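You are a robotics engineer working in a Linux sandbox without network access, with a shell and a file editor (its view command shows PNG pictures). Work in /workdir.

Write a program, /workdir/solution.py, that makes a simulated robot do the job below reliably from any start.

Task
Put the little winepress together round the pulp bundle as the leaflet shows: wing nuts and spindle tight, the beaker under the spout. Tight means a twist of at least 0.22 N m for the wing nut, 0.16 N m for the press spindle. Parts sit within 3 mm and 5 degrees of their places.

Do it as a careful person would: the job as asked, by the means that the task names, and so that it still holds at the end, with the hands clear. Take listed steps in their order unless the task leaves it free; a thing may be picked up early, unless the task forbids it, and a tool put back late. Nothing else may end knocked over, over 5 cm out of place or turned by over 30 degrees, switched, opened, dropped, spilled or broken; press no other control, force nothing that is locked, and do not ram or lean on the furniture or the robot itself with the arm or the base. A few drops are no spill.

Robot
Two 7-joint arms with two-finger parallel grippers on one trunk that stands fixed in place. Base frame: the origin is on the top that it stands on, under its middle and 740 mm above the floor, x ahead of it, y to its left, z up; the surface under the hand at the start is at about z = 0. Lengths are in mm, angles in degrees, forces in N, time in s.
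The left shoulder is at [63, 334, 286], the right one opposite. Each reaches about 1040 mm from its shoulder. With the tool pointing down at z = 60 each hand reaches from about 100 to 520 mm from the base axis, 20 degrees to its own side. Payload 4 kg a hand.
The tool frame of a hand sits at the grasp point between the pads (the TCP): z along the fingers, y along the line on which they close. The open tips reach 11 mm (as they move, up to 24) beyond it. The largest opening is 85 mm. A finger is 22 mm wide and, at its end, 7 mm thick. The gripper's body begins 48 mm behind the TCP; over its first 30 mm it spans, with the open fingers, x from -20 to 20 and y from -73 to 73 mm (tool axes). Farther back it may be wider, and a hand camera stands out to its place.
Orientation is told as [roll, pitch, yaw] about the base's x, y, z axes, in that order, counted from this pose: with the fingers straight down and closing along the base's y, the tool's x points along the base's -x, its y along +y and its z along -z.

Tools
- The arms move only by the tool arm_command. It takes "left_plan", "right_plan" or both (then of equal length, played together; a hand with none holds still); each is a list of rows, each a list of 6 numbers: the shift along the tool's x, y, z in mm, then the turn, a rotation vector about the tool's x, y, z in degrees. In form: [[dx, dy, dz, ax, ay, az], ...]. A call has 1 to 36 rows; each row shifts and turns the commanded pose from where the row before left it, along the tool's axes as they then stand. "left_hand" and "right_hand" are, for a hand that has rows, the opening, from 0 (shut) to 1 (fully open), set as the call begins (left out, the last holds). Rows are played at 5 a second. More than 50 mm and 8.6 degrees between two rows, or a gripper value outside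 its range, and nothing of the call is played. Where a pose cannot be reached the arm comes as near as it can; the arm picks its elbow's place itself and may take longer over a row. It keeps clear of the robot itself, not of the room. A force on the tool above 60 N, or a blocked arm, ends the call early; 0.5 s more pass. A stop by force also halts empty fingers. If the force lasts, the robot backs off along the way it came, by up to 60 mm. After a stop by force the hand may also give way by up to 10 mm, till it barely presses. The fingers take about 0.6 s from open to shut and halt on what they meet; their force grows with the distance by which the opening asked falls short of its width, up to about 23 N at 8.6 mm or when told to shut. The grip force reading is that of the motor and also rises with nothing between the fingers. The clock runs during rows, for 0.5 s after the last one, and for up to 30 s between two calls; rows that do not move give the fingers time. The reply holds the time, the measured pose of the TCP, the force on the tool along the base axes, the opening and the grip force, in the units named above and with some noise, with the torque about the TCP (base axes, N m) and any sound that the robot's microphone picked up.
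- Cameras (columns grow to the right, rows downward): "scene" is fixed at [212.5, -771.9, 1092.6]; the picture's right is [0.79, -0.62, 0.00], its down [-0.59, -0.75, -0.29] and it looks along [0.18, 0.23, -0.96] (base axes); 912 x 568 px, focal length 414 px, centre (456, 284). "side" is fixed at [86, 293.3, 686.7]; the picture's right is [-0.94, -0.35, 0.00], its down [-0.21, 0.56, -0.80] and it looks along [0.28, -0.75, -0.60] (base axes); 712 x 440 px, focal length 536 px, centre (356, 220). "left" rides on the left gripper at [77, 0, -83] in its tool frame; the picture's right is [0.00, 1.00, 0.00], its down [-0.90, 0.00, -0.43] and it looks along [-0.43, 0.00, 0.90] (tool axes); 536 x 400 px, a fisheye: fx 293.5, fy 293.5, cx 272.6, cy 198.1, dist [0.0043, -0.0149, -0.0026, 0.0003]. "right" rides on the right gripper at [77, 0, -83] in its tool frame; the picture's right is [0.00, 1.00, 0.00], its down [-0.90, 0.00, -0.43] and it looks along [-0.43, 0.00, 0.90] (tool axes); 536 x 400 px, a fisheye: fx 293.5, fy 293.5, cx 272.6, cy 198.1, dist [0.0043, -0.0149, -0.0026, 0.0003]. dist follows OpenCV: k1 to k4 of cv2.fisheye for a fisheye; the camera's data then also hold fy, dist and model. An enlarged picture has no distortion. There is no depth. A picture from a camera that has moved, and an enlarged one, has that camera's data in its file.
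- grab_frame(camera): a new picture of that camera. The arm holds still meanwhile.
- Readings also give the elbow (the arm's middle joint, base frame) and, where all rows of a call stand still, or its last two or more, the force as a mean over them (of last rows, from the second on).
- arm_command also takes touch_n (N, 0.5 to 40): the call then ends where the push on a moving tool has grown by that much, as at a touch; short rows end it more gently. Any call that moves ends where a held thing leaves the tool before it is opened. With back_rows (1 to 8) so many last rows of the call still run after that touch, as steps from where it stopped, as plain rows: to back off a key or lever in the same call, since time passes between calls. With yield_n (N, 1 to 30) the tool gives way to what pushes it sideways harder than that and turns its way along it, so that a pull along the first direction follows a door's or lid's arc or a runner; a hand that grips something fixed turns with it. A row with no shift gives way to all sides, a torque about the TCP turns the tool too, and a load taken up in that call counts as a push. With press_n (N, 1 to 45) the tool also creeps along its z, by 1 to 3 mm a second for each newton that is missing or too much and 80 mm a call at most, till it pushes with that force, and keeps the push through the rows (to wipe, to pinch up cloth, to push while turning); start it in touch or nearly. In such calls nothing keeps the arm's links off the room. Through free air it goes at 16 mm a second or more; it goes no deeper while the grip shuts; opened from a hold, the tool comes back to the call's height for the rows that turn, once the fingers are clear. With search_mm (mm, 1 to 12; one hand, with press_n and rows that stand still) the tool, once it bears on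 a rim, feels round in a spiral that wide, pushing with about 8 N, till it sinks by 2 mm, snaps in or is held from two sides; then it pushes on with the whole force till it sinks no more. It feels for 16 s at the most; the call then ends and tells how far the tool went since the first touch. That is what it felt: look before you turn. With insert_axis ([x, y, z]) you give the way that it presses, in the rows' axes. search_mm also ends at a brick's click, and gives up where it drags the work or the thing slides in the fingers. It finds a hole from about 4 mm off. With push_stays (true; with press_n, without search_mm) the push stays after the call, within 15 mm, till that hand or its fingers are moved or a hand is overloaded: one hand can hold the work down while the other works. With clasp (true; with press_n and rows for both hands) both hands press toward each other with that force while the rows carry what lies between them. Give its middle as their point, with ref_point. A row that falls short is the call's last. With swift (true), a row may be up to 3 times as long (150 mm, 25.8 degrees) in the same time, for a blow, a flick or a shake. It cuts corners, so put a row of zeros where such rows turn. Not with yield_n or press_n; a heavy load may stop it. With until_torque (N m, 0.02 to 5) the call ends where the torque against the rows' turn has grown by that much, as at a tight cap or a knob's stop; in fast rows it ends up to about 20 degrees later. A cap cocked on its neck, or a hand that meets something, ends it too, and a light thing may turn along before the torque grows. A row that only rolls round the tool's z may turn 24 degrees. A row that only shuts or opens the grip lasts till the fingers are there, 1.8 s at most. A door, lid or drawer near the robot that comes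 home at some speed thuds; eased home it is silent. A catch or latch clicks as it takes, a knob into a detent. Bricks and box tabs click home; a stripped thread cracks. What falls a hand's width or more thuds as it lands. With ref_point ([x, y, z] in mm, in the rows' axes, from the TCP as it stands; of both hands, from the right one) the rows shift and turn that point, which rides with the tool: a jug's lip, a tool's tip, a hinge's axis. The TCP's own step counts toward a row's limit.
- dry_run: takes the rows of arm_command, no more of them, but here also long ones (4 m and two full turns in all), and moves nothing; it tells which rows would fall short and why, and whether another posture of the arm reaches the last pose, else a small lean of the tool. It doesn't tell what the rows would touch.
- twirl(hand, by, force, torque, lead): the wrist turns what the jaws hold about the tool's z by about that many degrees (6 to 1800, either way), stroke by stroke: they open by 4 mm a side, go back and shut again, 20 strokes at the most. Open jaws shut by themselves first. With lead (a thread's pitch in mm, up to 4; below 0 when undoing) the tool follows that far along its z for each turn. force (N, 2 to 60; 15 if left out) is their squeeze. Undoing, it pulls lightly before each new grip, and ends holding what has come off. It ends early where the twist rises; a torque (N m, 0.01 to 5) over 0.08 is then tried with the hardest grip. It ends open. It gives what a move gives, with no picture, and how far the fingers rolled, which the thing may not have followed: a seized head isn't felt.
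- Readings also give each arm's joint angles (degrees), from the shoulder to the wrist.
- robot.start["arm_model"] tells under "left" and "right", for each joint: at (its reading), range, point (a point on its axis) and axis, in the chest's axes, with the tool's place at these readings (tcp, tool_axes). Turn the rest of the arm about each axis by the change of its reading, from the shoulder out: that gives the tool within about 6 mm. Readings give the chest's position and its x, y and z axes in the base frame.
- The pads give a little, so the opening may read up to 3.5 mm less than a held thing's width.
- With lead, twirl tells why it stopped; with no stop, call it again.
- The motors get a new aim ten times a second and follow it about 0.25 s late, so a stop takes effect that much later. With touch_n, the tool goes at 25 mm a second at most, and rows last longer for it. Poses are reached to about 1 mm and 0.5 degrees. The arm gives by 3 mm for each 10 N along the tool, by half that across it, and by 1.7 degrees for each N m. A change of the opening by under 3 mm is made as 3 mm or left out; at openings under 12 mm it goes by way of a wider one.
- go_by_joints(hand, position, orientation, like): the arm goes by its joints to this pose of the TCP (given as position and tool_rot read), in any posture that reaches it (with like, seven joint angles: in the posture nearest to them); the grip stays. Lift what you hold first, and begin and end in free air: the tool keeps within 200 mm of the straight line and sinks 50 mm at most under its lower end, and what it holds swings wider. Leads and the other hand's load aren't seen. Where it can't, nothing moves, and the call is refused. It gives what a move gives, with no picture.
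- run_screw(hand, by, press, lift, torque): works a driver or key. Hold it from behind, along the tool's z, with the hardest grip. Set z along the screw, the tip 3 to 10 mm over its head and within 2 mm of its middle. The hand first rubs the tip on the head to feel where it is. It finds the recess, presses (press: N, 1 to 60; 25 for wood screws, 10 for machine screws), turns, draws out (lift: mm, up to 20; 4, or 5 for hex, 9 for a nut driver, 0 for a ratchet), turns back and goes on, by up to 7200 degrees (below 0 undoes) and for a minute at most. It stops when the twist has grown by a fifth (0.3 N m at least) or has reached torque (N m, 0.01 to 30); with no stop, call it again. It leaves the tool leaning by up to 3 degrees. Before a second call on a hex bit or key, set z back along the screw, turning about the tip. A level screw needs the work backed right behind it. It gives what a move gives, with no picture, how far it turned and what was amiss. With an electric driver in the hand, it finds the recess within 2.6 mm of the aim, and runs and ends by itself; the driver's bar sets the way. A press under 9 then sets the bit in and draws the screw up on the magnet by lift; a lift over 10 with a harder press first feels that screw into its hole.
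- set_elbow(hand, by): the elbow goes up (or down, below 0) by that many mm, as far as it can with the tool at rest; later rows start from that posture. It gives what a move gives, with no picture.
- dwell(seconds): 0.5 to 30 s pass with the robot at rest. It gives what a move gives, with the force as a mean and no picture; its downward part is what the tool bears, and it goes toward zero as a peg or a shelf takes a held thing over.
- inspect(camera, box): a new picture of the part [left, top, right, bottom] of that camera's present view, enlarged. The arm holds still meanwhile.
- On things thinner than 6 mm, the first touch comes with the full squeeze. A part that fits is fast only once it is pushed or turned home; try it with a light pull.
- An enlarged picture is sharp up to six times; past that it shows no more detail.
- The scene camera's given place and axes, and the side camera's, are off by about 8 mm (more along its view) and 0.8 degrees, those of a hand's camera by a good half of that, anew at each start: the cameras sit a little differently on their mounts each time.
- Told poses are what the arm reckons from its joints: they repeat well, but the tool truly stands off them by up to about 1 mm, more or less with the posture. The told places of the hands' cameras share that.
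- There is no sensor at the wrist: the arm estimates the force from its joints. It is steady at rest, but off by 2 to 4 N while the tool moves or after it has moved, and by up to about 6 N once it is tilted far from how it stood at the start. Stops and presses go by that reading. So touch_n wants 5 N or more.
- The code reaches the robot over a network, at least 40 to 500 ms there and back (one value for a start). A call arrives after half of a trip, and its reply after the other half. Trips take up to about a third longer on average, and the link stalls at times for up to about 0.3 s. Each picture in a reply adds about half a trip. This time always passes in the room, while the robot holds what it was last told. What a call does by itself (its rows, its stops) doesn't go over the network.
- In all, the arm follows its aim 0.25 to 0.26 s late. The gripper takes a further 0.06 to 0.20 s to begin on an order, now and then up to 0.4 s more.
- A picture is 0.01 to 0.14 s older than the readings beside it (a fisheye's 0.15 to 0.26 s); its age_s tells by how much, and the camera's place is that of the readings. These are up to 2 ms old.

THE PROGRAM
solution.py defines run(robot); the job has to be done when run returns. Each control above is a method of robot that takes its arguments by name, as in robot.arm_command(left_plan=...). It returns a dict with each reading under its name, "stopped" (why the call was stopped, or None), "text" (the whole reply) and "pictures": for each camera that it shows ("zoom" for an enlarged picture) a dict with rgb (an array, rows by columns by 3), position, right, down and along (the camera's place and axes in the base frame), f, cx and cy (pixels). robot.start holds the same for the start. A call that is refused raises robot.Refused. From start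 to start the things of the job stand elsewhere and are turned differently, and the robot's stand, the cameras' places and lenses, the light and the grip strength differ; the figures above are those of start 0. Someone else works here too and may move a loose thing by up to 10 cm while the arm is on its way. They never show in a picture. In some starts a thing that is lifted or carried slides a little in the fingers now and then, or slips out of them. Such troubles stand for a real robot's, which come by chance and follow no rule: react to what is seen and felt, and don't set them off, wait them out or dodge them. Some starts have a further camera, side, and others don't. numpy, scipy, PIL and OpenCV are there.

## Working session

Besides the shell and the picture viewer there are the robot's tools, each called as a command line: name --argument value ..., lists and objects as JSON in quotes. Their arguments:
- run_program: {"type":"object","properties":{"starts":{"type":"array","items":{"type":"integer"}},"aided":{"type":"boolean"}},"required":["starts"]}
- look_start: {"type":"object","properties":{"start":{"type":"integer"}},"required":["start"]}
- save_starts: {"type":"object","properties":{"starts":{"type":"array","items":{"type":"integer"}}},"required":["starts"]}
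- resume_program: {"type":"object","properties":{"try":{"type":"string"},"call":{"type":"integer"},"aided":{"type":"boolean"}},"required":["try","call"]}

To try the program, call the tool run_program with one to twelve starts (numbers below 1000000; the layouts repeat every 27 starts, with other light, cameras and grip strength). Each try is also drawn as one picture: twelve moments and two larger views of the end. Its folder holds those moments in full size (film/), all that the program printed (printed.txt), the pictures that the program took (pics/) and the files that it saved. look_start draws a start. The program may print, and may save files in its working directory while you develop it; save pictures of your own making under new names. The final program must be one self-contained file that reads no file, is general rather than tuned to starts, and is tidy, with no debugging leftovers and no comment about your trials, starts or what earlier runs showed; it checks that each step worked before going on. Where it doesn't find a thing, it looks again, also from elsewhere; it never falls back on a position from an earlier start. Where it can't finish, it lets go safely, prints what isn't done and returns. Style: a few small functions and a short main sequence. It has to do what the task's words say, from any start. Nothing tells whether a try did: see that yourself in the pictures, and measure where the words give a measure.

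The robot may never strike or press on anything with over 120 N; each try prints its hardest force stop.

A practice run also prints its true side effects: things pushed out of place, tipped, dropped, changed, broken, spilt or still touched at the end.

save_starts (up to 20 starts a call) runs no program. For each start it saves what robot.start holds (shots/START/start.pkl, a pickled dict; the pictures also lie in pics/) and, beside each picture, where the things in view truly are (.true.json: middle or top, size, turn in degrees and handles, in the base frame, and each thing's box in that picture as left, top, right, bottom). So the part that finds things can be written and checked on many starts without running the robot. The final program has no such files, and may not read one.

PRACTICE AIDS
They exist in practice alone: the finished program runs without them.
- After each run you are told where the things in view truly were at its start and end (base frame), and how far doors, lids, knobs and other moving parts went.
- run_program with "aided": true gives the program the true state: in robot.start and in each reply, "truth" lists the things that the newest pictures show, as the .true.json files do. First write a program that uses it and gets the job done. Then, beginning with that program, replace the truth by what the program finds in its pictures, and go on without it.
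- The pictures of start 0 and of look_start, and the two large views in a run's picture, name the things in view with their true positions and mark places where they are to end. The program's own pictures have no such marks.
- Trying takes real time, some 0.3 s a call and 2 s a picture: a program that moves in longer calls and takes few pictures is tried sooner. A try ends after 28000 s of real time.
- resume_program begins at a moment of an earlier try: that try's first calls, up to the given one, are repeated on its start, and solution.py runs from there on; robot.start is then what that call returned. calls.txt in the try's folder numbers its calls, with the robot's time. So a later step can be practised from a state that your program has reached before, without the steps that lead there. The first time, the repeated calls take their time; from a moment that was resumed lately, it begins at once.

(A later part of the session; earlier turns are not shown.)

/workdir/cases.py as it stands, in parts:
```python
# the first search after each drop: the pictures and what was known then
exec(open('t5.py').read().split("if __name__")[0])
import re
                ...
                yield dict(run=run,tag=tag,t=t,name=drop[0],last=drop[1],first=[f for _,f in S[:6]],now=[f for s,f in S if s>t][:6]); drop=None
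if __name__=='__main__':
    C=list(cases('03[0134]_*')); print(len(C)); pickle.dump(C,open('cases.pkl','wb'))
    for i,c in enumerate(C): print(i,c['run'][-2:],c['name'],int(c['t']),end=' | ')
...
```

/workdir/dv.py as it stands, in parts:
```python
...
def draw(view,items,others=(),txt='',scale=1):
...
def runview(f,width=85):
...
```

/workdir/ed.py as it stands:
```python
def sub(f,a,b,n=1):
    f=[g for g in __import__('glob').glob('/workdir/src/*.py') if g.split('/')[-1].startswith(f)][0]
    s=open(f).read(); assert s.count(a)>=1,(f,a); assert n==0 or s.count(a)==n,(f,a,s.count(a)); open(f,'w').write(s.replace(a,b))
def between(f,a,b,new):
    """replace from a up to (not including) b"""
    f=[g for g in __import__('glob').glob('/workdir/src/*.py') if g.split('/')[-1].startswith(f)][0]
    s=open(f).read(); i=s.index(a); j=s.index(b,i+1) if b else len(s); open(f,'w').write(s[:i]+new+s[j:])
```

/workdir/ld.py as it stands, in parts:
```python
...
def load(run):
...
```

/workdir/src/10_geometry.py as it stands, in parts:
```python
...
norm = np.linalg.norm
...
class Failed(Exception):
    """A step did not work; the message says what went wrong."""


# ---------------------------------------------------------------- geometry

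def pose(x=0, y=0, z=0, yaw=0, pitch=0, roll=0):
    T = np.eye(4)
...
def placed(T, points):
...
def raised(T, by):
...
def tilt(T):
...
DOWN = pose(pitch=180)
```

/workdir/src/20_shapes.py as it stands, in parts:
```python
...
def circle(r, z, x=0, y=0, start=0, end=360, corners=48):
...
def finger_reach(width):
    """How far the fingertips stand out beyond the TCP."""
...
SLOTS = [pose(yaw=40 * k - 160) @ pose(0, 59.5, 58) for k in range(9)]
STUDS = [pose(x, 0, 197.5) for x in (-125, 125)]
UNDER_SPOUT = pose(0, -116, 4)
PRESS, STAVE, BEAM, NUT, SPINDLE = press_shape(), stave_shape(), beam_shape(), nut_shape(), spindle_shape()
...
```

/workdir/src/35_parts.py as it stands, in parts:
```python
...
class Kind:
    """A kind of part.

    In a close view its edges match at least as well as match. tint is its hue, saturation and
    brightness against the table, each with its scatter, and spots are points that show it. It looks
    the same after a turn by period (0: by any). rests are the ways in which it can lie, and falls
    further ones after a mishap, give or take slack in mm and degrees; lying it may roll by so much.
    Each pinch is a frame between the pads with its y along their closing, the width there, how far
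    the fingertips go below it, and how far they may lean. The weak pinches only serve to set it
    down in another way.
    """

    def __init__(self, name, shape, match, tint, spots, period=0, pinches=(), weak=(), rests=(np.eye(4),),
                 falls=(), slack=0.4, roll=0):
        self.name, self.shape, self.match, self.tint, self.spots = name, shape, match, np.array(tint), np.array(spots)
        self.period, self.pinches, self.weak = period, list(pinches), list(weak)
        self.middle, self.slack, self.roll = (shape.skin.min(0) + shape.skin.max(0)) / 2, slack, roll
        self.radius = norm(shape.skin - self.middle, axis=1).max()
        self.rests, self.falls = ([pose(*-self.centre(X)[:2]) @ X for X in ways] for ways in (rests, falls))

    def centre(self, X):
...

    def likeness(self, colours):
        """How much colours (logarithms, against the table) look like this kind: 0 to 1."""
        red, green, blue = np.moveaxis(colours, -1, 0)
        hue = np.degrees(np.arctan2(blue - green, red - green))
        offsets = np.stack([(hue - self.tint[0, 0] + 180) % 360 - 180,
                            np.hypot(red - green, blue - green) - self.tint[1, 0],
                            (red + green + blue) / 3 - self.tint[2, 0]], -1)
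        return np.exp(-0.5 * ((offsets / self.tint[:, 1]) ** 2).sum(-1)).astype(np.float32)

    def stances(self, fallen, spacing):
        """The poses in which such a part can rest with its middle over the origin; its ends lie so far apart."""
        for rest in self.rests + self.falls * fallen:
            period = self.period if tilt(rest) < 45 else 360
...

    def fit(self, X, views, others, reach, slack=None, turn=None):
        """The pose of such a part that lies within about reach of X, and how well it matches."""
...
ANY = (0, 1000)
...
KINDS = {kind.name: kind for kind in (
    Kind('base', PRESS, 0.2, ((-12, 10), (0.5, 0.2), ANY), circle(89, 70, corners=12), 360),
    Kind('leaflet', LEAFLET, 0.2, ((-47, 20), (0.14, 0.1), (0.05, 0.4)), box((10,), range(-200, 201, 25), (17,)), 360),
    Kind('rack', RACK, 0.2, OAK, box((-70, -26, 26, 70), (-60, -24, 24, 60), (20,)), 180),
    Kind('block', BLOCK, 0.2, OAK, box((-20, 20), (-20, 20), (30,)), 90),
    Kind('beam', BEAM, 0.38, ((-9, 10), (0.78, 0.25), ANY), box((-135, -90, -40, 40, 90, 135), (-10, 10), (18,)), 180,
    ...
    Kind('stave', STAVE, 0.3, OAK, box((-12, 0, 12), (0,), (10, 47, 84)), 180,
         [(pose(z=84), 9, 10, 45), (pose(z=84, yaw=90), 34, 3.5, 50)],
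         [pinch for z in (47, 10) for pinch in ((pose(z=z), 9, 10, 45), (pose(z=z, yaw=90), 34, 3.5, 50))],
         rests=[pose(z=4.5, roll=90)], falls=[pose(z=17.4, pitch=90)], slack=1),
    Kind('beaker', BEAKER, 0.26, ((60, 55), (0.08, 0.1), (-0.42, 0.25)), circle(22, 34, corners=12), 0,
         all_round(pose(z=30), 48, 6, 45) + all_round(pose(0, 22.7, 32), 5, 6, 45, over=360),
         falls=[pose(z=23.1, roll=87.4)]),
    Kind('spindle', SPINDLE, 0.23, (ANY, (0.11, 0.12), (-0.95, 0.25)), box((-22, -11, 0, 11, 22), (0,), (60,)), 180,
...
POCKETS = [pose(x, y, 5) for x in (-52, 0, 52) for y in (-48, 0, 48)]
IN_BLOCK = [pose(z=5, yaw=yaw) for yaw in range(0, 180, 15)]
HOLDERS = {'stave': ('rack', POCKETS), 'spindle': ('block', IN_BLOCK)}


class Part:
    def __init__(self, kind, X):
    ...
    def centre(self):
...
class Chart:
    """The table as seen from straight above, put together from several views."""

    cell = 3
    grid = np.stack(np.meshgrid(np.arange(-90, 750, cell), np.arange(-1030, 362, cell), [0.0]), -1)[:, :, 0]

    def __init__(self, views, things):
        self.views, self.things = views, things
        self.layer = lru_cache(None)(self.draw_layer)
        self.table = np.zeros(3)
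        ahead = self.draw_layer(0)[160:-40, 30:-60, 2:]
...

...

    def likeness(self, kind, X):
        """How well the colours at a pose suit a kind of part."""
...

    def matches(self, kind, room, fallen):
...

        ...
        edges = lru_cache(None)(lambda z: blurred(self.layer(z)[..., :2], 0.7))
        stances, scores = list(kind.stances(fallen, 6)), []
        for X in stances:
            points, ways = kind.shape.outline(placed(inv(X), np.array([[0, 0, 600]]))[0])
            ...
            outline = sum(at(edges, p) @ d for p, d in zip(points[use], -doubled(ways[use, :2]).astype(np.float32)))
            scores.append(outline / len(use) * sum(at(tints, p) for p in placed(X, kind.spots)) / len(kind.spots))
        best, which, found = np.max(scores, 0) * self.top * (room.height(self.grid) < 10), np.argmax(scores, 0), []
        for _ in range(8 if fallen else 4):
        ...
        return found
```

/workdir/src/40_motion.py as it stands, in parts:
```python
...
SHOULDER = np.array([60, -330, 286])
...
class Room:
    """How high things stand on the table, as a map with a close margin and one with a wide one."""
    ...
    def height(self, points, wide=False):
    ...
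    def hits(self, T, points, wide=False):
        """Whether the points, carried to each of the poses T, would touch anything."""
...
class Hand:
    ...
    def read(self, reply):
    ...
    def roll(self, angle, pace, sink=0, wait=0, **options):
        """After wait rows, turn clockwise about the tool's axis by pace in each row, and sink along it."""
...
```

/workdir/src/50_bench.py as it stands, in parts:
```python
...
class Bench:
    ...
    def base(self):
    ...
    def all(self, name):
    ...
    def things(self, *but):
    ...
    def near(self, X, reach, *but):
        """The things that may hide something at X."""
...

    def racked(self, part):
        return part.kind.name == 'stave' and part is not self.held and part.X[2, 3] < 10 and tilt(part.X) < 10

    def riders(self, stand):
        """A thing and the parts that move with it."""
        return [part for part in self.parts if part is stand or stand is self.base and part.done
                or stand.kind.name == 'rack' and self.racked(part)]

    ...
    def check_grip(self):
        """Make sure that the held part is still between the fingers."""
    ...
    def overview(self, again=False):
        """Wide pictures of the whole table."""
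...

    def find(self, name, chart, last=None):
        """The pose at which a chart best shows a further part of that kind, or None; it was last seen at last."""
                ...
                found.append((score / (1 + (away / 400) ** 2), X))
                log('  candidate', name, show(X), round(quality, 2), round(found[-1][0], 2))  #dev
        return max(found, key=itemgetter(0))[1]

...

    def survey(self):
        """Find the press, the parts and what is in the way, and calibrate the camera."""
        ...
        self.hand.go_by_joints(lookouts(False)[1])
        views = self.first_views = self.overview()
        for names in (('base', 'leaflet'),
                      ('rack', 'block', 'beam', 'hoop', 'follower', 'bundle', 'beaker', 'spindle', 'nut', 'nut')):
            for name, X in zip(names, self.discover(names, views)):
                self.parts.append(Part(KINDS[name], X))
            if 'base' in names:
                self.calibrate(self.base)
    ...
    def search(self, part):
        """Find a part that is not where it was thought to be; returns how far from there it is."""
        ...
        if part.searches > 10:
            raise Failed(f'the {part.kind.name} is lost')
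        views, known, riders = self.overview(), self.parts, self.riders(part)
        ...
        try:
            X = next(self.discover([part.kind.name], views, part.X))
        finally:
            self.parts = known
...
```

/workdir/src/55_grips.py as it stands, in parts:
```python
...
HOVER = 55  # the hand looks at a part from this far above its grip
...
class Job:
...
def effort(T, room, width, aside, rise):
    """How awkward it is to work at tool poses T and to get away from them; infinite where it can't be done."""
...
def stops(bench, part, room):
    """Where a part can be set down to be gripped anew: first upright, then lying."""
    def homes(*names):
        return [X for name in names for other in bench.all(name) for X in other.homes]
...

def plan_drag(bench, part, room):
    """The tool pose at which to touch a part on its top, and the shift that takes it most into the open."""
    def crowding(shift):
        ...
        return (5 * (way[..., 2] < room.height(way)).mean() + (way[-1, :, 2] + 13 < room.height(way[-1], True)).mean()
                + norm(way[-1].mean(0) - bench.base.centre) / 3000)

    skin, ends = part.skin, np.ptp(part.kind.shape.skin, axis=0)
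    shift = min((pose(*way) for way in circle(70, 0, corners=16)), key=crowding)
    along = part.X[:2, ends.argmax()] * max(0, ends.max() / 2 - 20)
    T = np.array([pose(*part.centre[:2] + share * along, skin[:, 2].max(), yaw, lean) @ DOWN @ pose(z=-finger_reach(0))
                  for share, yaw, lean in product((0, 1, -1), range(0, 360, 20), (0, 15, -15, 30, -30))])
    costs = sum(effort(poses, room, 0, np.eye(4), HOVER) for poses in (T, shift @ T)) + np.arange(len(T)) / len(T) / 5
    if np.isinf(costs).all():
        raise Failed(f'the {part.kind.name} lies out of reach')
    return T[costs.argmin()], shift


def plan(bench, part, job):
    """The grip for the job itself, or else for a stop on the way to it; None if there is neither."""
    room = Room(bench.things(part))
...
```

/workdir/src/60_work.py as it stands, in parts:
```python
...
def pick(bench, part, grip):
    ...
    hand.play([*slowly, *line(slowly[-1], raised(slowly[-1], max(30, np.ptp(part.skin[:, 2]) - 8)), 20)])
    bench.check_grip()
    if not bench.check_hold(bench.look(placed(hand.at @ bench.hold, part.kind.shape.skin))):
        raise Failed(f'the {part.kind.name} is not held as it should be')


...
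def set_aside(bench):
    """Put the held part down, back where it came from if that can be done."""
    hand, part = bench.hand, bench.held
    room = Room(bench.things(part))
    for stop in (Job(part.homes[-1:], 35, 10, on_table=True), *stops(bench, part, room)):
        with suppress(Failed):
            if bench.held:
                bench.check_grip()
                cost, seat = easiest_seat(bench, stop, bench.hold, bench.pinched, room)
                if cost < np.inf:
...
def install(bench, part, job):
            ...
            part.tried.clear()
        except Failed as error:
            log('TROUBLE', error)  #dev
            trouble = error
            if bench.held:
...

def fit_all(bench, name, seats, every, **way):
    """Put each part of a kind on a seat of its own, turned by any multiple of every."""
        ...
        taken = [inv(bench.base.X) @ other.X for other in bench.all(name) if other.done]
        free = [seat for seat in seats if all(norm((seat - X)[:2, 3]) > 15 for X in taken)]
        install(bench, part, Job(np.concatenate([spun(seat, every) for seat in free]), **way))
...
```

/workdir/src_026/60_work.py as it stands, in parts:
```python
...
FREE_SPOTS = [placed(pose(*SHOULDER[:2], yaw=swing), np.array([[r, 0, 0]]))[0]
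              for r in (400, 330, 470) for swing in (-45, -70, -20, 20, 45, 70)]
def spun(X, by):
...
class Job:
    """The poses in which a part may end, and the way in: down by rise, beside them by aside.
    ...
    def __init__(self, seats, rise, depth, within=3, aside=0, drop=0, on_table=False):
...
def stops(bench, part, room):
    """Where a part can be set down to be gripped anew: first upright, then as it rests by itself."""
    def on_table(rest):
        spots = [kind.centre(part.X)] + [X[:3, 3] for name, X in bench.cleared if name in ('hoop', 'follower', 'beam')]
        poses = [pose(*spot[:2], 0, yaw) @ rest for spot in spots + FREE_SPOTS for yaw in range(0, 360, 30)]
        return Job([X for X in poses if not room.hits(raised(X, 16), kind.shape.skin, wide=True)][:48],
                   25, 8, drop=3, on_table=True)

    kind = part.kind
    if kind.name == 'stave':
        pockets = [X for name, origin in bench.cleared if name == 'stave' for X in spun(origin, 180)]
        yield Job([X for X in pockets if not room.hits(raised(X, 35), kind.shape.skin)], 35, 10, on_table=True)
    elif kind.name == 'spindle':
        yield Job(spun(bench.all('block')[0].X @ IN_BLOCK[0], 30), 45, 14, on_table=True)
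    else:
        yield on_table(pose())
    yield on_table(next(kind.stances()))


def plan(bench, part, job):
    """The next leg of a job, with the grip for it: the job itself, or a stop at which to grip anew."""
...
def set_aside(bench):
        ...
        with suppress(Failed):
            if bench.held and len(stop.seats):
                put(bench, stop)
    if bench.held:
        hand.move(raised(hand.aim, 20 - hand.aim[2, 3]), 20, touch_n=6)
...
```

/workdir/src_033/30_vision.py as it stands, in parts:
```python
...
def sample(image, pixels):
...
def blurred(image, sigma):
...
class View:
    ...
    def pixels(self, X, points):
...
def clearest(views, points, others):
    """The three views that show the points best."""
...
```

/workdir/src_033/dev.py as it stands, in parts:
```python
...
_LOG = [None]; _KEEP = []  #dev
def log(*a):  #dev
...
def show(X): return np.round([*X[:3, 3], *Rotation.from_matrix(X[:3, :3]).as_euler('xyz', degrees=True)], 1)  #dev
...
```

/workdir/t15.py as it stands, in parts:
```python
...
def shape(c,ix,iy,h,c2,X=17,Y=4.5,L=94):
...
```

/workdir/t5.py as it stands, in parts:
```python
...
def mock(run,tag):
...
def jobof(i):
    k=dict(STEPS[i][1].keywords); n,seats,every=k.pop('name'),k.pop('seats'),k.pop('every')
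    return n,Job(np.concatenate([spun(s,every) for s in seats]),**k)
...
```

View /workdir/my/m.png

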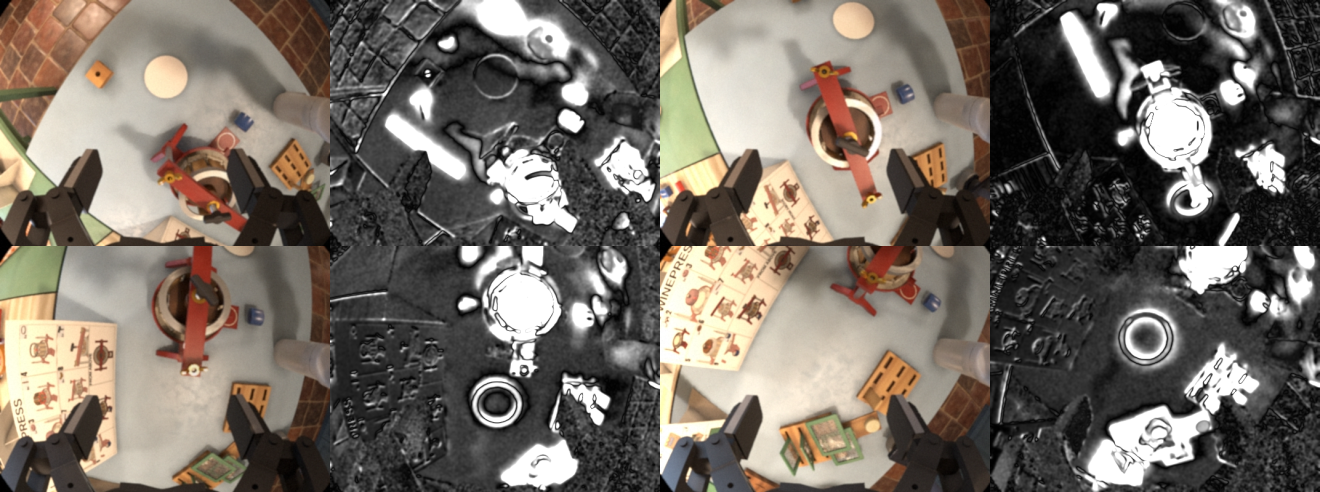

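```bash
cd /workdir && cp -r src src_034 && cat > e7.py <<'EOF'
exec(open('ed.py').read())
sub('10','''    """A step did not work; the message says what went wrong."""
''','''    """A step did not work; the message says what went wrong."""


class Lost(Failed):
    """A part cannot be found, so that trying again is of no use."""
''')
# ---- kinds
sub('35','''    brightness against the table, each with its scatter, and spots are points that show it. It looks
    the same after a turn by period (0: by any). rests are the ways in which it can lie, and falls
    further ones after a mishap, give or take slack in mm and degrees; lying it may roll by so much.
''','''    brightness against the table, each with its scatter (side_tint if it lies), and spots are points that
    show it. It looks the same after a turn by period (0: by any). rests are the ways in which it can lie,
    and falls further ones after a mishap, give or take slack in mm and degrees; lying it may roll by so much.
''')
sub('35','''falls=(), slack=0.4, roll=0):
        self.name, self.shape, self.match, self.tint, self.spots = name, shape, match, np.array(tint), np.array(spots)
''','''falls=(), slack=0.4, roll=0, side_tint=None):
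        self.name, self.shape, self.match, self.spots = name, shape, match, np.array(spots)
        self.tints = {False: np.array(tint), True: np.array(side_tint or tint)}
''')
between('35','    def likeness(self, colours):','    def stances','''    def likeness(self, colours, lies):
        """How much colours (logarithms, against the table) look like this kind: 0 to 1."""
        (red, green, blue), (usual, scatter) = np.moveaxis(colours, -1, 0), self.tints[lies].T
        offsets = np.stack([np.degrees(np.arctan2(blue - green, red - green)), np.hypot(red - green, blue - green),
                            (red + green + blue) / 3], -1) - usual
        offsets[..., 0] = (offsets[..., 0] + 180) % 360 - 180
        return np.exp(-0.5 * ((offsets / scatter) ** 2).sum(-1)).astype(np.float32)

''')
sub('35',"falls=[pose(z=23.1, roll=87.4)]","falls=[pose(z=23.1, roll=87.4)], side_tint=((112, 25), (0.3, 0.12), ANY)")
sub('35',"falls=[pose(z=17.4, pitch=90)], slack=1)","falls=[pose(z=17.4, pitch=90), pose()], slack=1)")
sub('35',"[(pose(z=84), 9, 10, 45), (pose(z=84, yaw=90), 34, 3.5, 50)]","[(pose(z=79), 9, 12, 45), (pose(z=84, yaw=90), 34, 3.5, 50)]")
sub('35','''HOLDERS = {'stave': ('rack', POCKETS), 'spindle': ('block', IN_BLOCK)}
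''','''HOLDERS = {'stave': ('rack', POCKETS), 'spindle': ('block', IN_BLOCK)}
SEATS = {'bundle': [pose(z=78.5)], 'stave': SLOTS, 'hoop': [pose(z=136)], 'follower': [pose(z=114)],
         'beam': [pose(z=172)], 'nut': STUDS, 'spindle': [pose(z=169)], 'beaker': [UNDER_SPOUT]}
''')
# ---- chart
sub('35','''    """The table as seen from straight above, put together from several views."""
''','''    """The table as seen from straight above, put together from several views.

    news gives for each height a map of where a part may be looked for at all.
    """
''')
sub('35','''    def __init__(self, views, things):
        self.views, self.things = views, things
        self.layer = lru_cache(None)(self.draw_layer)
''','''    def __init__(self, views, things, news=lambda z: 1):
        self.views, self.things, self.news = views, things, news
        self.layer, self.tinted = lru_cache(None)(self.draw_layer), lru_cache(None)(self.draw_tint)
''')
between('35','    def likeness(self, kind, X):','        stances, scores = list','''    def draw_tint(self, z, kind, lies):
        return kind.likeness(self.layer(z)[..., 2:], lies) * self.news(z)

    def changes(self, z, earlier, X, reach):
        """Where the plane at height z looks other than on an earlier chart, is hidden, or is within reach of X."""
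        colours = self.layer(z)[..., 2:]
        change = norm(blurred(colours - earlier.layer(z)[..., 2:], 1), axis=2) / 0.12 - 1
        return (change.clip(0) + ~colours.any(2) + (norm(self.grid[..., :2] - X[:2, 3], axis=2) < reach)).clip(0, 1)

    def likeness(self, kind, X):
        """How well the colours at a pose suit a kind of part."""
        return np.mean([sample(self.tinted(6 * round(p[2] / 6), kind, tilt(X) > 45),
                               (p[None, :2] - self.grid[0, 0, :2]) / self.cell) for p in placed(X, kind.spots)])

    def matches(self, kind, room, fallen):
        """The free places at which the chart looks most like a part of that kind."""
        def at(maps, point, *more):
            x, y = np.round(point[:2] / self.cell).astype(int)
            return np.roll(maps(6 * round(point[2] / 6), *more), (-y, -x), (0, 1))

        edges = lru_cache(None)(lambda z: blurred(self.layer(z)[..., :2], 0.7))
''')
sub('35','''            scores.append(outline / len(use) * sum(at(tints, p) for p in placed(X, kind.spots)) / len(kind.spots))
''','''            tint = sum(at(self.tinted, p, kind, tilt(X) > 45) for p in placed(X, kind.spots))
            scores.append(outline / len(use) * tint / len(kind.spots))
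''')
# ---- bench
between('50','    def racked(self, part):','    def riders','''    def racked(self, part):
        pockets = self.all('rack')[0].X @ POCKETS
        return (part.kind.name == 'stave' and part is not self.held and tilt(part.X) < 10
                and norm((pockets - part.X)[:, :3, 3], axis=1).min() < 12)

''')
between('50','    def find(self, name, chart','    def survey','''    def guesses(self, kind, chart, lost):
        """Poses that a part of that kind may have, each with how far off it may be."""
        holder, places = HOLDERS.get(kind.name, ('', ()))
        poses = chart.matches(kind, Room(self.things()), lost) + [stand.X @ X for stand in self.all(holder) for X in places]
        seats = [self.base.X @ seat for seat in SEATS.get(kind.name, ()) if lost]
        return [(X, 3) for X in poses] + [(X, 2 if kind.period else 15) for X in seats]

    def find(self, name, chart, last):
        """The pose at which a chart best shows a further part of that kind, or None; it was last seen at last."""
        kind, found = KINDS[name], [(0.06, None)]
        for X, reach in self.guesses(kind, chart, last is not None):
            others = self.near(X, 150)
            views = clearest(chart.views, placed(X, kind.shape.skin[::5]), others)
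            if name == 'base':
                X, quality = fit(PRESS, X, views[:1], (6, 6, 5, 0.7, 0.7, 3))
            else:
                X, quality = kind.fit(X, views, others, reach)
            if name == 'leaflet' and X[:2, 0] @ X[:2, 3] < 300:
                continue  # it stands behind the work and faces the robot
            if all(norm(part.centre - kind.centre(X)) > 18 for part in self.all(name)):
                away = 0 if last is None else norm((X - last)[:2, 3])
                found.append((quality * chart.likeness(kind, X) / (1 + (away / 400) ** 2), X))
                log('  candidate', name, show(X), round(quality, 2), round(found[-1][0], 2))  #dev
        return max(found, key=itemgetter(0))[1]

    def discover(self, name, chart, last=None):
        """The pose of a further part of that kind; what the chart does not show is looked for from elsewhere."""
        X = self.find(name, chart, last)
        if X is None:
            X = self.find(name, Chart(self.overview(again=True), self.things(), chart.news), last)
        if X is None:
            raise Lost(f'the {name} is not to be seen')
        log('found', name, show(X))  #dev
        return X

''')
sub('50','''        views = self.first_views = self.overview()
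''','''        self.first_views = self.overview()
''')
sub('50','''            for name, X in zip(names, self.discover(names, views)):
                self.parts.append(Part(KINDS[name], X))
''','''            chart = Chart(self.first_views, self.things())
            for name in names:
                self.parts.append(Part(KINDS[name], self.discover(name, chart)))
''')
sub('50',"raise Failed(f'the {part.kind.name} is lost')","raise Lost(f'the {part.kind.name} is lost')")
sub('50','''            X = next(self.discover([part.kind.name], views, part.X))
''','''            chart, earlier = Chart(views, self.things()), Chart(self.first_views, self.things())
            chart.news = partial(chart.changes, earlier=earlier, X=part.X, reach=part.kind.radius + 30)
            X = self.discover(part.kind.name, chart, part.X)
''')
# ---- stops and drag
between('55','    def homes(*names):','def plan_drag','''    def on_table(rest):
        spots = [part.centre, *(X[:3, 3] for other in bench.parts[4:7] for X in other.homes), *FREE_SPOTS]
        poses = [pose(*spot[:2], 0, yaw) @ rest for spot in spots for yaw in range(0, 360, 30)]
        free = [X for X in poses if not room.hits(raised(X, 16), skin, wide=True)]
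        return Job(free[:48], 25, 8, drop=2, on_table=True)

    kind, skin, upright = part.kind, part.kind.shape.skin, [on_table(pose())]
    if kind.name == 'stave':
        pockets = [X for pocket in POCKETS for X in spun(bench.all('rack')[0].X @ pocket, 180)]
        upright.insert(0, Job([X for X in pockets if not room.hits(raised(X, 35), skin)], 35, 10, on_table=True))
    if kind.name == 'spindle':
        upright = [Job(spun(bench.all('block')[0].X @ IN_BLOCK[0], 30), 45, 14, on_table=True)]
    lying = [on_table(rest) for rest in kind.rests + kind.falls if tilt(rest) > 45]
    return [stop for stop in upright + lying if len(stop.seats)]


''')
sub('55','''    kind, skin, upright = part.kind, part.kind.shape.skin, [on_table(pose())]
''','''    kind, skin = part.kind, part.kind.shape.skin
    vacated = [X[:3, 3] for name in ('hoop', 'follower', 'beam') for X in bench.all(name)[0].homes]
    upright = [on_table(pose())]
''')
sub('55','''        spots = [part.centre, *(X[:3, 3] for other in bench.parts[4:7] for X in other.homes), *FREE_SPOTS]
        poses = [pose(*spot[:2], 0, yaw) @ rest for spot in spots for yaw in range(0, 360, 30)]
''','''        poses = [pose(*spot[:2], 0, yaw) @ rest
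                 for spot in (part.centre, *vacated, *FREE_SPOTS) for yaw in range(0, 360, 30)]
''')
between('55','''    skin, ends = part.skin''','def plan(','''    skin, ends = part.skin, np.ptp(part.kind.shape.skin, axis=0)
    along = part.X[:2, ends.argmax()] * max(0, ends.max() / 2 - 15)
    T = np.array([pose(*part.centre[:2] + share * along, skin[:, 2].max(), yaw, lean) @ DOWN @ pose(z=-finger_reach(0))
                  for share, yaw, lean in product((0, 1, -1), range(0, 360, 20), (0, 15, -15, 30, -30))])
    first = effort(T, room, 0, np.eye(4), HOVER) + np.arange(len(T)) / len(T) / 5
    for shift in sorted((pose(*way) for way in circle(70, 0, corners=16)), key=crowding)[:6]:
        costs = first + effort(shift @ T, room, 0, np.eye(4), HOVER)
        if np.isfinite(costs).any():
            return T[costs.argmin()], shift
    raise Failed(f'the {part.kind.name} lies out of reach')


''')
sub('55','''                + norm(way[-1].mean(0) - bench.base.centre) / 3000)
''','''                + abs(norm(way[-1, :, :2].mean(0) - SHOULDER[:2]) - 400) / 500)
''')
# ---- work
sub('60','''            if bench.held:
                bench.check_grip()
                cost, seat''','''            if bench.held and len(stop.seats):
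                bench.check_grip()
                cost, seat''')
sub('60','''    hand, part = bench.hand, bench.held
    room = Room(bench.things(part))
''','''    bench.check_grip()
    hand, part = bench.hand, bench.held
    room = Room(bench.things(part))
''') if 0 else None
sub('60','''        except Failed as error:
            log('TROUBLE', error)  #dev
''','''        except Lost:
            raise
        except Failed as error:
            log('TROUBLE', error)  #dev
''')
sub('60',"def fit_all(bench, name, seats, every, **way):","def fit_all(bench, name, every, **way):")
sub('60',"free = [seat for seat in seats if","free = [seat for seat in SEATS[name] if")
import re
f='/workdir/src/60_work.py'; s=open(f).read(); s=re.sub(r" seats=(\[.*?\)?\]|[A-Z]+),","",s); open(f,'w').write(s)
EOF
python3 e7.py; grep -n "partial(fit_all" src/60_work.py; sed -i "s/n,seats,every=k.pop('name'),k.pop('seats'),k.pop('every')/n,every=k.pop('name'),k.pop('every'); seats=SEATS[n]/" t5.py
cat > t22.py <<'EOF'
exec(open('cases.py').read().split("if __name__")[0])
import io
C=pickle.load(open('cases.pkl','rb')); ims=[]
def bench_of(c):
    b=mock(c['run'],c['tag']); b.first_views=[runview(f) for f in c['first']]; now=[runview(f) for f in c['now']]
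    def ov(again=False):
        if again: raise Lost('again')
        return now
    b.overview=ov
    p=[p for p in b.all(c['name']) if not p.done]; p=min(p,key=lambda p:norm(p.X[:2,3]-SHOULDER[:2])); p.X=c['last']
    for q in b.parts:
        if not q.done and q is not p and q.X[2,3]>40: q.X=raised(q.X,-500)
    return b,p,now
if __name__=='__main__':
  for i in map(int,sys.argv[1:]):
    c=C[i]; b,p,now=bench_of(c); _LOG[0]=io.StringIO(); t=time.time()
    try: b.search(p); ok=True
    except Failed: ok=False
    R=sorted(([float(x) for x in l.split()[-2:]][::-1] for l in _LOG[0].getvalue().split('\n') if 'candidate' in l),reverse=True)
    print(i,c['run'][-2:],c['name'],ok and show(p.X).round().tolist(),R[:3],round(time.time()-t),flush=True)
    v=clearest(now,p.skin,())[0]; im=draw(v,[(p.kind.shape,p.X)]*ok,b.near(p.X,150,p),scale=3); u=(v.pixels(np.eye(4),(p.centre*(1,1,ok))[None])[0]*3).astype(int); h=170 if ok else 330
    im=cv2.resize(cv2.getRectSubPix(im,(2*h,2*h),(int(u[0]),int(u[1]))),(260,260),interpolation=cv2.INTER_AREA); cv2.putText(im,f'{i} {c["name"]} {ok}',(3,16),0,.55,(0,255,255),2); cv2.imwrite(f'my/c{i}.png',im)
EOF
(python3 t22.py 1 18 19 22 23 27 31 35 38 40 > o1.txt 2>&1 &  python3 t22.py 44 45 50 51 53 57 58 59 65 30 > o2.txt 2>&1; wait); cat o1.txt o2.txt; python3 mont.py 260 5 $(for i in 1 18 19 22 23 27 31 35 38 40 44 45 50 51 53 57 58 59 65 30; do echo my/c$i.png; done)
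```

```text
274:    ('bundle', partial(fit_all, name='bundle', every=15, rise=50, depth=10, loose=True)),
275:    ('staves', partial(fit_all, name='stave', every=180, rise=105, depth=7)),
276:    ('hoop', partial(fit_all, name='hoop', every=15, rise=38, depth=4, drop=6.5, loose=True)),
277:    ('follower', partial(fit_all, name='follower', every=15, rise=60, depth=12, loose=True)),
278:    ('crossbeam', partial(fit_all, name='beam', every=180, rise=45, depth=6)),
279:    ('wing nuts', partial(fit_all, name='nut', every=15, rise=25, depth=2.5)),
281:    ('spindle', partial(fit_all, name='spindle', every=15, rise=45, depth=10, within=5)),
283:    ('beaker', partial(fit_all, name='beaker', every=15, rise=70, depth=6, loose=True)),
Traceback (most recent call last):
  File "/workdir/t22.py", line 1, in <module>
    exec(open('cases.py').read().split("if __name__")[0])
    ~~~~^^^^^^^^^^^^^^^^^^^^^^^^^^^^^^^^^^^^^^^^^^^^^^^^^
  File "<string>", line 2
    exec(open('t5.py').read().split("
                                    ^
SyntaxError: unterminated string literal (detected at line 2)
Traceback (most recent call last):
  File "/workdir/t22.py", line 1, in <module>
    exec(open('cases.py').read().split("if __name__")[0])
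    ~~~~^^^^^^^^^^^^^^^^^^^^^^^^^^^^^^^^^^^^^^^^^^^^^^^^^
  File "<string>", line 2
    exec(open('t5.py').read().split("
                                    ^
SyntaxError: unterminated string literal (detected at line 2)[ WARN:0@0.009] global loadsave.cpp:275 findDecoder imread_('my/c1.png'): can't open/read file: check file path/integrity
[ WARN:0@0.009] global loadsave.cpp:275 findDecoder imread_('my/c18.png'): can't open/read file: check file path/integrity
[ WARN:0@0.009] global loadsave.cpp:275 findDecoder imread_('my/c19.png'): can't open/read file: check file path/integrity
[ WARN:0@0.009] global loadsave.cpp:275 findDecoder imread_('my/c22.png'): can't open/read file: check file path/integrity
[ WARN:0@0.009] global loadsave.cpp:275 findDecoder imread_('my/c23.png'): can't open/read file: check file path/integrity
[ WARN:0@0.009] global loadsave.cpp:275 findDecoder imread_('my/c27.png'): can't open/read file: check file path/integrity
[ WARN:0@0.009] global loadsave.cpp:275 findDecoder imread_('my/c31.png'): can't open/read file: check file path/integrity
[ WARN:0@0.009] global loadsave.cpp:275 findDecoder imread_('my/c35.png'): can't open/read file: check file path/integrity
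[ WARN:0@0.009] global loadsave.cpp:275 findDecoder imread_('my/c38.png'): can't open/read file: check file path/integrity
[ WARN:0@0.009] global loadsave.cpp:275 findDecoder imread_('my/c40.png'): can't open/read file: check file path/integrity
[ WARN:0@0.009] global loadsave.cpp:275 findDecoder imread_('my/c44.png'): can't open/read file: check file path/integrity
[ WARN:0@0.009] global loadsave.cpp:275 findDecoder imread_('my/c45.png'): can't open/read file: check file path/integrity
[ WARN:0@0.009] global loadsave.cpp:275 findDecoder imread_('my/c50.png'): can't open/read file: check file path/integrity
[ WARN:0@0.009] global loadsave.cpp:275 findDecoder imread_('my/c51.png'): can't open/read file: check file path/integrity
[ WARN:0@0.009] global loadsave.cpp:275 findDecoder imread_('my/c53.png'): can't open/read file: check file path/integrity
[ WARN:0@0.009] global loadsave.cpp:275 findDecoder imread_('my/c57.png'): can't open/read file: check file path/integrity
[ WARN:0@0.009] global loadsave.cpp:275 findDecoder imread_('my/c58.png'): can't open/read file: check file path/integrity
[ WARN:0@0.009] global loadsave.cpp:275 findDecoder imread_('my/c59.png'): can't open/read file: check file path/integrity
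[ WARN:0@0.009] global loadsave.cpp:275 findDecoder imread_('my/c65.png'): can't open/read file: check file path/integrity
[ WARN:0@0.009] global loadsave.cpp:275 findDecoder imread_('my/c30.png'): can't open/read file: check file path/integrity
Traceback (most recent call last):
  File "/workdir/mont.py", line 13, in <module>
    mont('my/m.png', ims, int(sys.argv[2]), int(sys.argv[1]))
    ~~~~^^^^^^^^^^^^^^^^^^^^^^^^^^^^^^^^^^^^^^^^^^^^^^^^^^^^^
  File "/workdir/mont.py", line 5, in mont
    s = w / im.shape[1]; cs.append(cv2.resize(im, None, fx=s, fy=s, interpolation=cv2.INTER_AREA if s < 1 else cv2.INTER_CUBIC)[:, :w])
            ^^^^^^^^
AttributeError: 'NoneType' object has no attribute 'shape'
```

```bash
cd /workdir && sed -i '1s/.*/exec(open("cases.py").read().split("\\nif __name__")[0])/' t22.py && export OMP_NUM_THREADS=1 OPENBLAS_NUM_THREADS=1 && (python3 t22.py 1 18 19 22 23 27 31 35 38 40 > o1.txt 2>&1 &  python3 t22.py 44 45 50 51 53 57 58 59 65 30 > o2.txt 2>&1; wait); cat o1.txt o2.txt | cut -c1-160; python3 mont.py 260 5 $(for i in 1 18 19 22 23 27 31 35 38 40 44 45 50 51 53 57 58 59 65 30; do echo my/c$i.png; done) 2>&1 | tail -1
```

```text
1 52 stave [345.0, -170.0, 15.0, 35.0, 89.0, 63.0] [[0.36, 0.41], [0.34, 0.42], [0.12, 0.2]] 29
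18 72 beaker [104.0, -524.0, 23.0, 88.0, 0.0, 117.0] [[0.16, 0.29], [0.11, 0.18], [0.1, 0.23]] 16
19 73 stave [394.0, -358.0, 14.0, -24.0, 89.0, -32.0] [[0.22, 0.43], [0.21, 0.45], [0.11, 0.19]] 34
22 74 stave [378.0, -579.0, 57.0, 0.0, 1.0, -24.0] [[0.15, 0.23], [0.14, 0.36], [0.07, 0.23]] 30
23 75 stave [608.0, -604.0, 4.0, 91.0, 1.0, 103.0] [[0.34, 0.48], [0.27, 0.45], [0.19, 0.29]] 29
27 76 stave [414.0, -188.0, 3.0, 89.0, 1.0, -26.0] [[0.32, 0.43], [0.3, 0.39], [0.18, 0.31]] 30
31 77 stave [193.0, -194.0, 2.0, 1.0, 0.0, 99.0] [[0.2, 0.34], [0.18, 0.3], [0.09, 0.2]] 29
35 78 stave [432.0, -451.0, 59.0, 0.0, 1.0, 55.0] [[0.12, 0.2], [0.07, 0.22], [0.04, 0.3]] 28
38 78 beaker [176.0, -424.0, 23.0, 88.0, -0.0, 91.0] [[0.27, 0.34], [0.15, 0.33], [0.11, 0.14]] 14
40 79 stave [207.0, -81.0, 16.0, 155.0, 89.0, 75.0] [[0.09, 0.35], [0.07, 0.32], [0.07, 0.25]] 25
44 80 bundle [306.0, -60.0, 76.0, 0.0, -1.0, -81.0] [[0.31, 0.39], [0.01, 0.19], [0.01, 0.18]] 12
45 80 stave False [[0.05, 0.12], [0.04, 0.52], [0.04, 0.15]] 31
50 81 stave [259.0, -316.0, 17.0, -163.0, 89.0, -6.0] [[0.09, 0.21], [0.04, 0.17], [0.04, 0.13]] 30
51 81 stave [306.0, -214.0, 17.0, 143.0, 88.0, 44.0] [[0.14, 0.37], [0.09, 0.35], [0.09, 0.28]] 27
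53 82 bundle [408.0, -559.0, 76.0, -0.0, 0.0, -90.0] [[0.38, 0.46], [0.02, 0.11], [0.01, 0.15]] 11
57 83 stave [188.0, -274.0, 5.0, -0.0, 1.0, 54.0] [[0.22, 0.37], [0.06, 0.19], [0.05, 0.23]] 25
58 83 stave [252.0, -172.0, 7.0, 92.0, 0.0, 131.0] [[0.28, 0.42], [0.21, 0.36], [0.16, 0.45]] 26
59 83 stave [218.0, -366.0, 3.0, 91.0, 0.0, 127.0] [[0.35, 0.49], [0.2, 0.35], [0.16, 0.43]] 27
65 83 beaker [162.0, -447.0, 23.0, 88.0, -0.0, 52.0] [[0.2, 0.3], [0.13, 0.15], [0.09, 0.22]] 15
30 77 bundle [157.0, -602.0, 5.0, -1.0, 0.0, -0.0] [[0.1, 0.14], [0.09, 0.13], [0.08, 0.14]] 12
```

View /workdir/my/m.png

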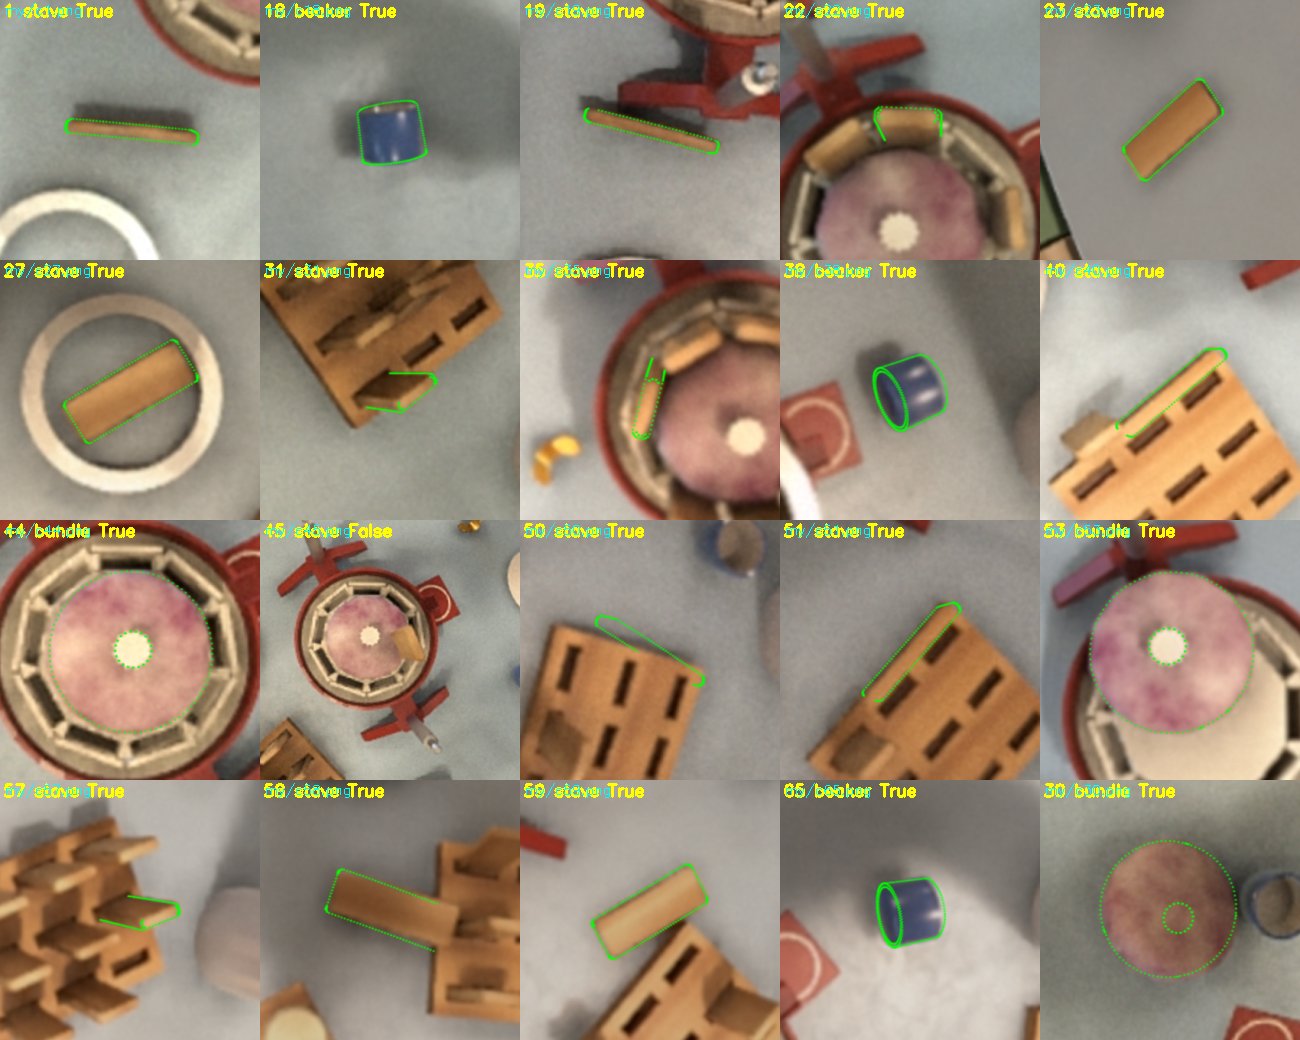

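```bash
cd /workdir && cat > e8.py <<'EOF'
exec(open('ed.py').read())
sub('35','''            tint = sum(at(self.tinted, p, kind, tilt(X) > 45) for p in placed(X, kind.spots))
            scores.append(outline / len(use) * tint / len(kind.spots))
        best, which, found = np.max(scores, 0) * self.top * (room.height(self.grid) < 10), np.argmax(scores, 0), []
''','''            spots = placed(X, kind.spots)
            tint = np.mean([at(self.tinted, p, kind, tilt(X) > 45) for p in spots], 0)
            scores.append(outline / len(use) * tint * np.mean([at(lambda z: free, p) for p in spots], 0) ** 2)
        best, which, found = np.max(scores, 0) * self.top * free, np.argmax(scores, 0), []
''')
sub('35','''        stances, scores = list(kind.stances(fallen, 6)), []
''','''        stances, scores, free = list(kind.stances(fallen, 6)), [], room.height(self.grid) < 10
''')
EOF
python3 e8.py; export OMP_NUM_THREADS=1 OPENBLAS_NUM_THREADS=1; (python3 t22.py 40 50 19 46 54 > o1.txt 2>&1 &  python3 t22.py 51 58 60 55 32 > o2.txt 2>&1; wait); cat o1.txt o2.txt | cut -c1-160; python3 mont.py 260 5 $(for i in 40 50 19 46 54 51 58 60 55 32; do echo my/c$i.png; done) 2>&1 | tail -1
```

```text
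40 79 stave [224.0, -56.0, -2.0, 1.0, 0.0, 84.0] [[0.14, 0.21], [0.08, 0.18], [0.07, 0.31]] 28
50 81 stave [205.0, -291.0, 18.0, -145.0, 87.0, -152.0] [[0.12, 0.3], [0.09, 0.21], [0.04, 0.17]] 28
19 73 stave [394.0, -358.0, 14.0, -24.0, 89.0, -32.0] [[0.22, 0.43], [0.21, 0.45], [0.11, 0.19]] 36
46 80 stave [243.0, 122.0, 5.0, -0.0, -1.0, 100.0] [[0.22, 0.36], [0.21, 0.38], [0.18, 0.35]] 32
54 82 stave [189.0, -215.0, 0.0, -1.0, 4.0, 71.0] [[0.19, 0.3], [0.16, 0.29], [0.1, 0.16]] 32
51 81 stave [206.0, -291.0, 18.0, -155.0, 87.0, -162.0] [[0.14, 0.31], [0.09, 0.35], [0.09, 0.28]] 28
58 83 stave [252.0, -171.0, 7.0, 92.0, 0.0, 131.0] [[0.28, 0.42], [0.21, 0.36], [0.16, 0.44]] 26
60 83 stave [491.0, -442.0, 15.0, -67.0, 88.0, 4.0] [[0.25, 0.29], [0.08, 0.28], [0.06, 0.24]] 30
55 82 stave [206.0, -198.0, 5.0, 1.0, 1.0, 68.0] [[0.07, 0.29], [0.07, 0.21], [0.06, 0.28]] 29
32 77 stave [276.0, -424.0, 1.0, 90.0, -0.0, -178.0] [[0.28, 0.37], [0.1, 0.15], [0.06, 0.27]] 34
```

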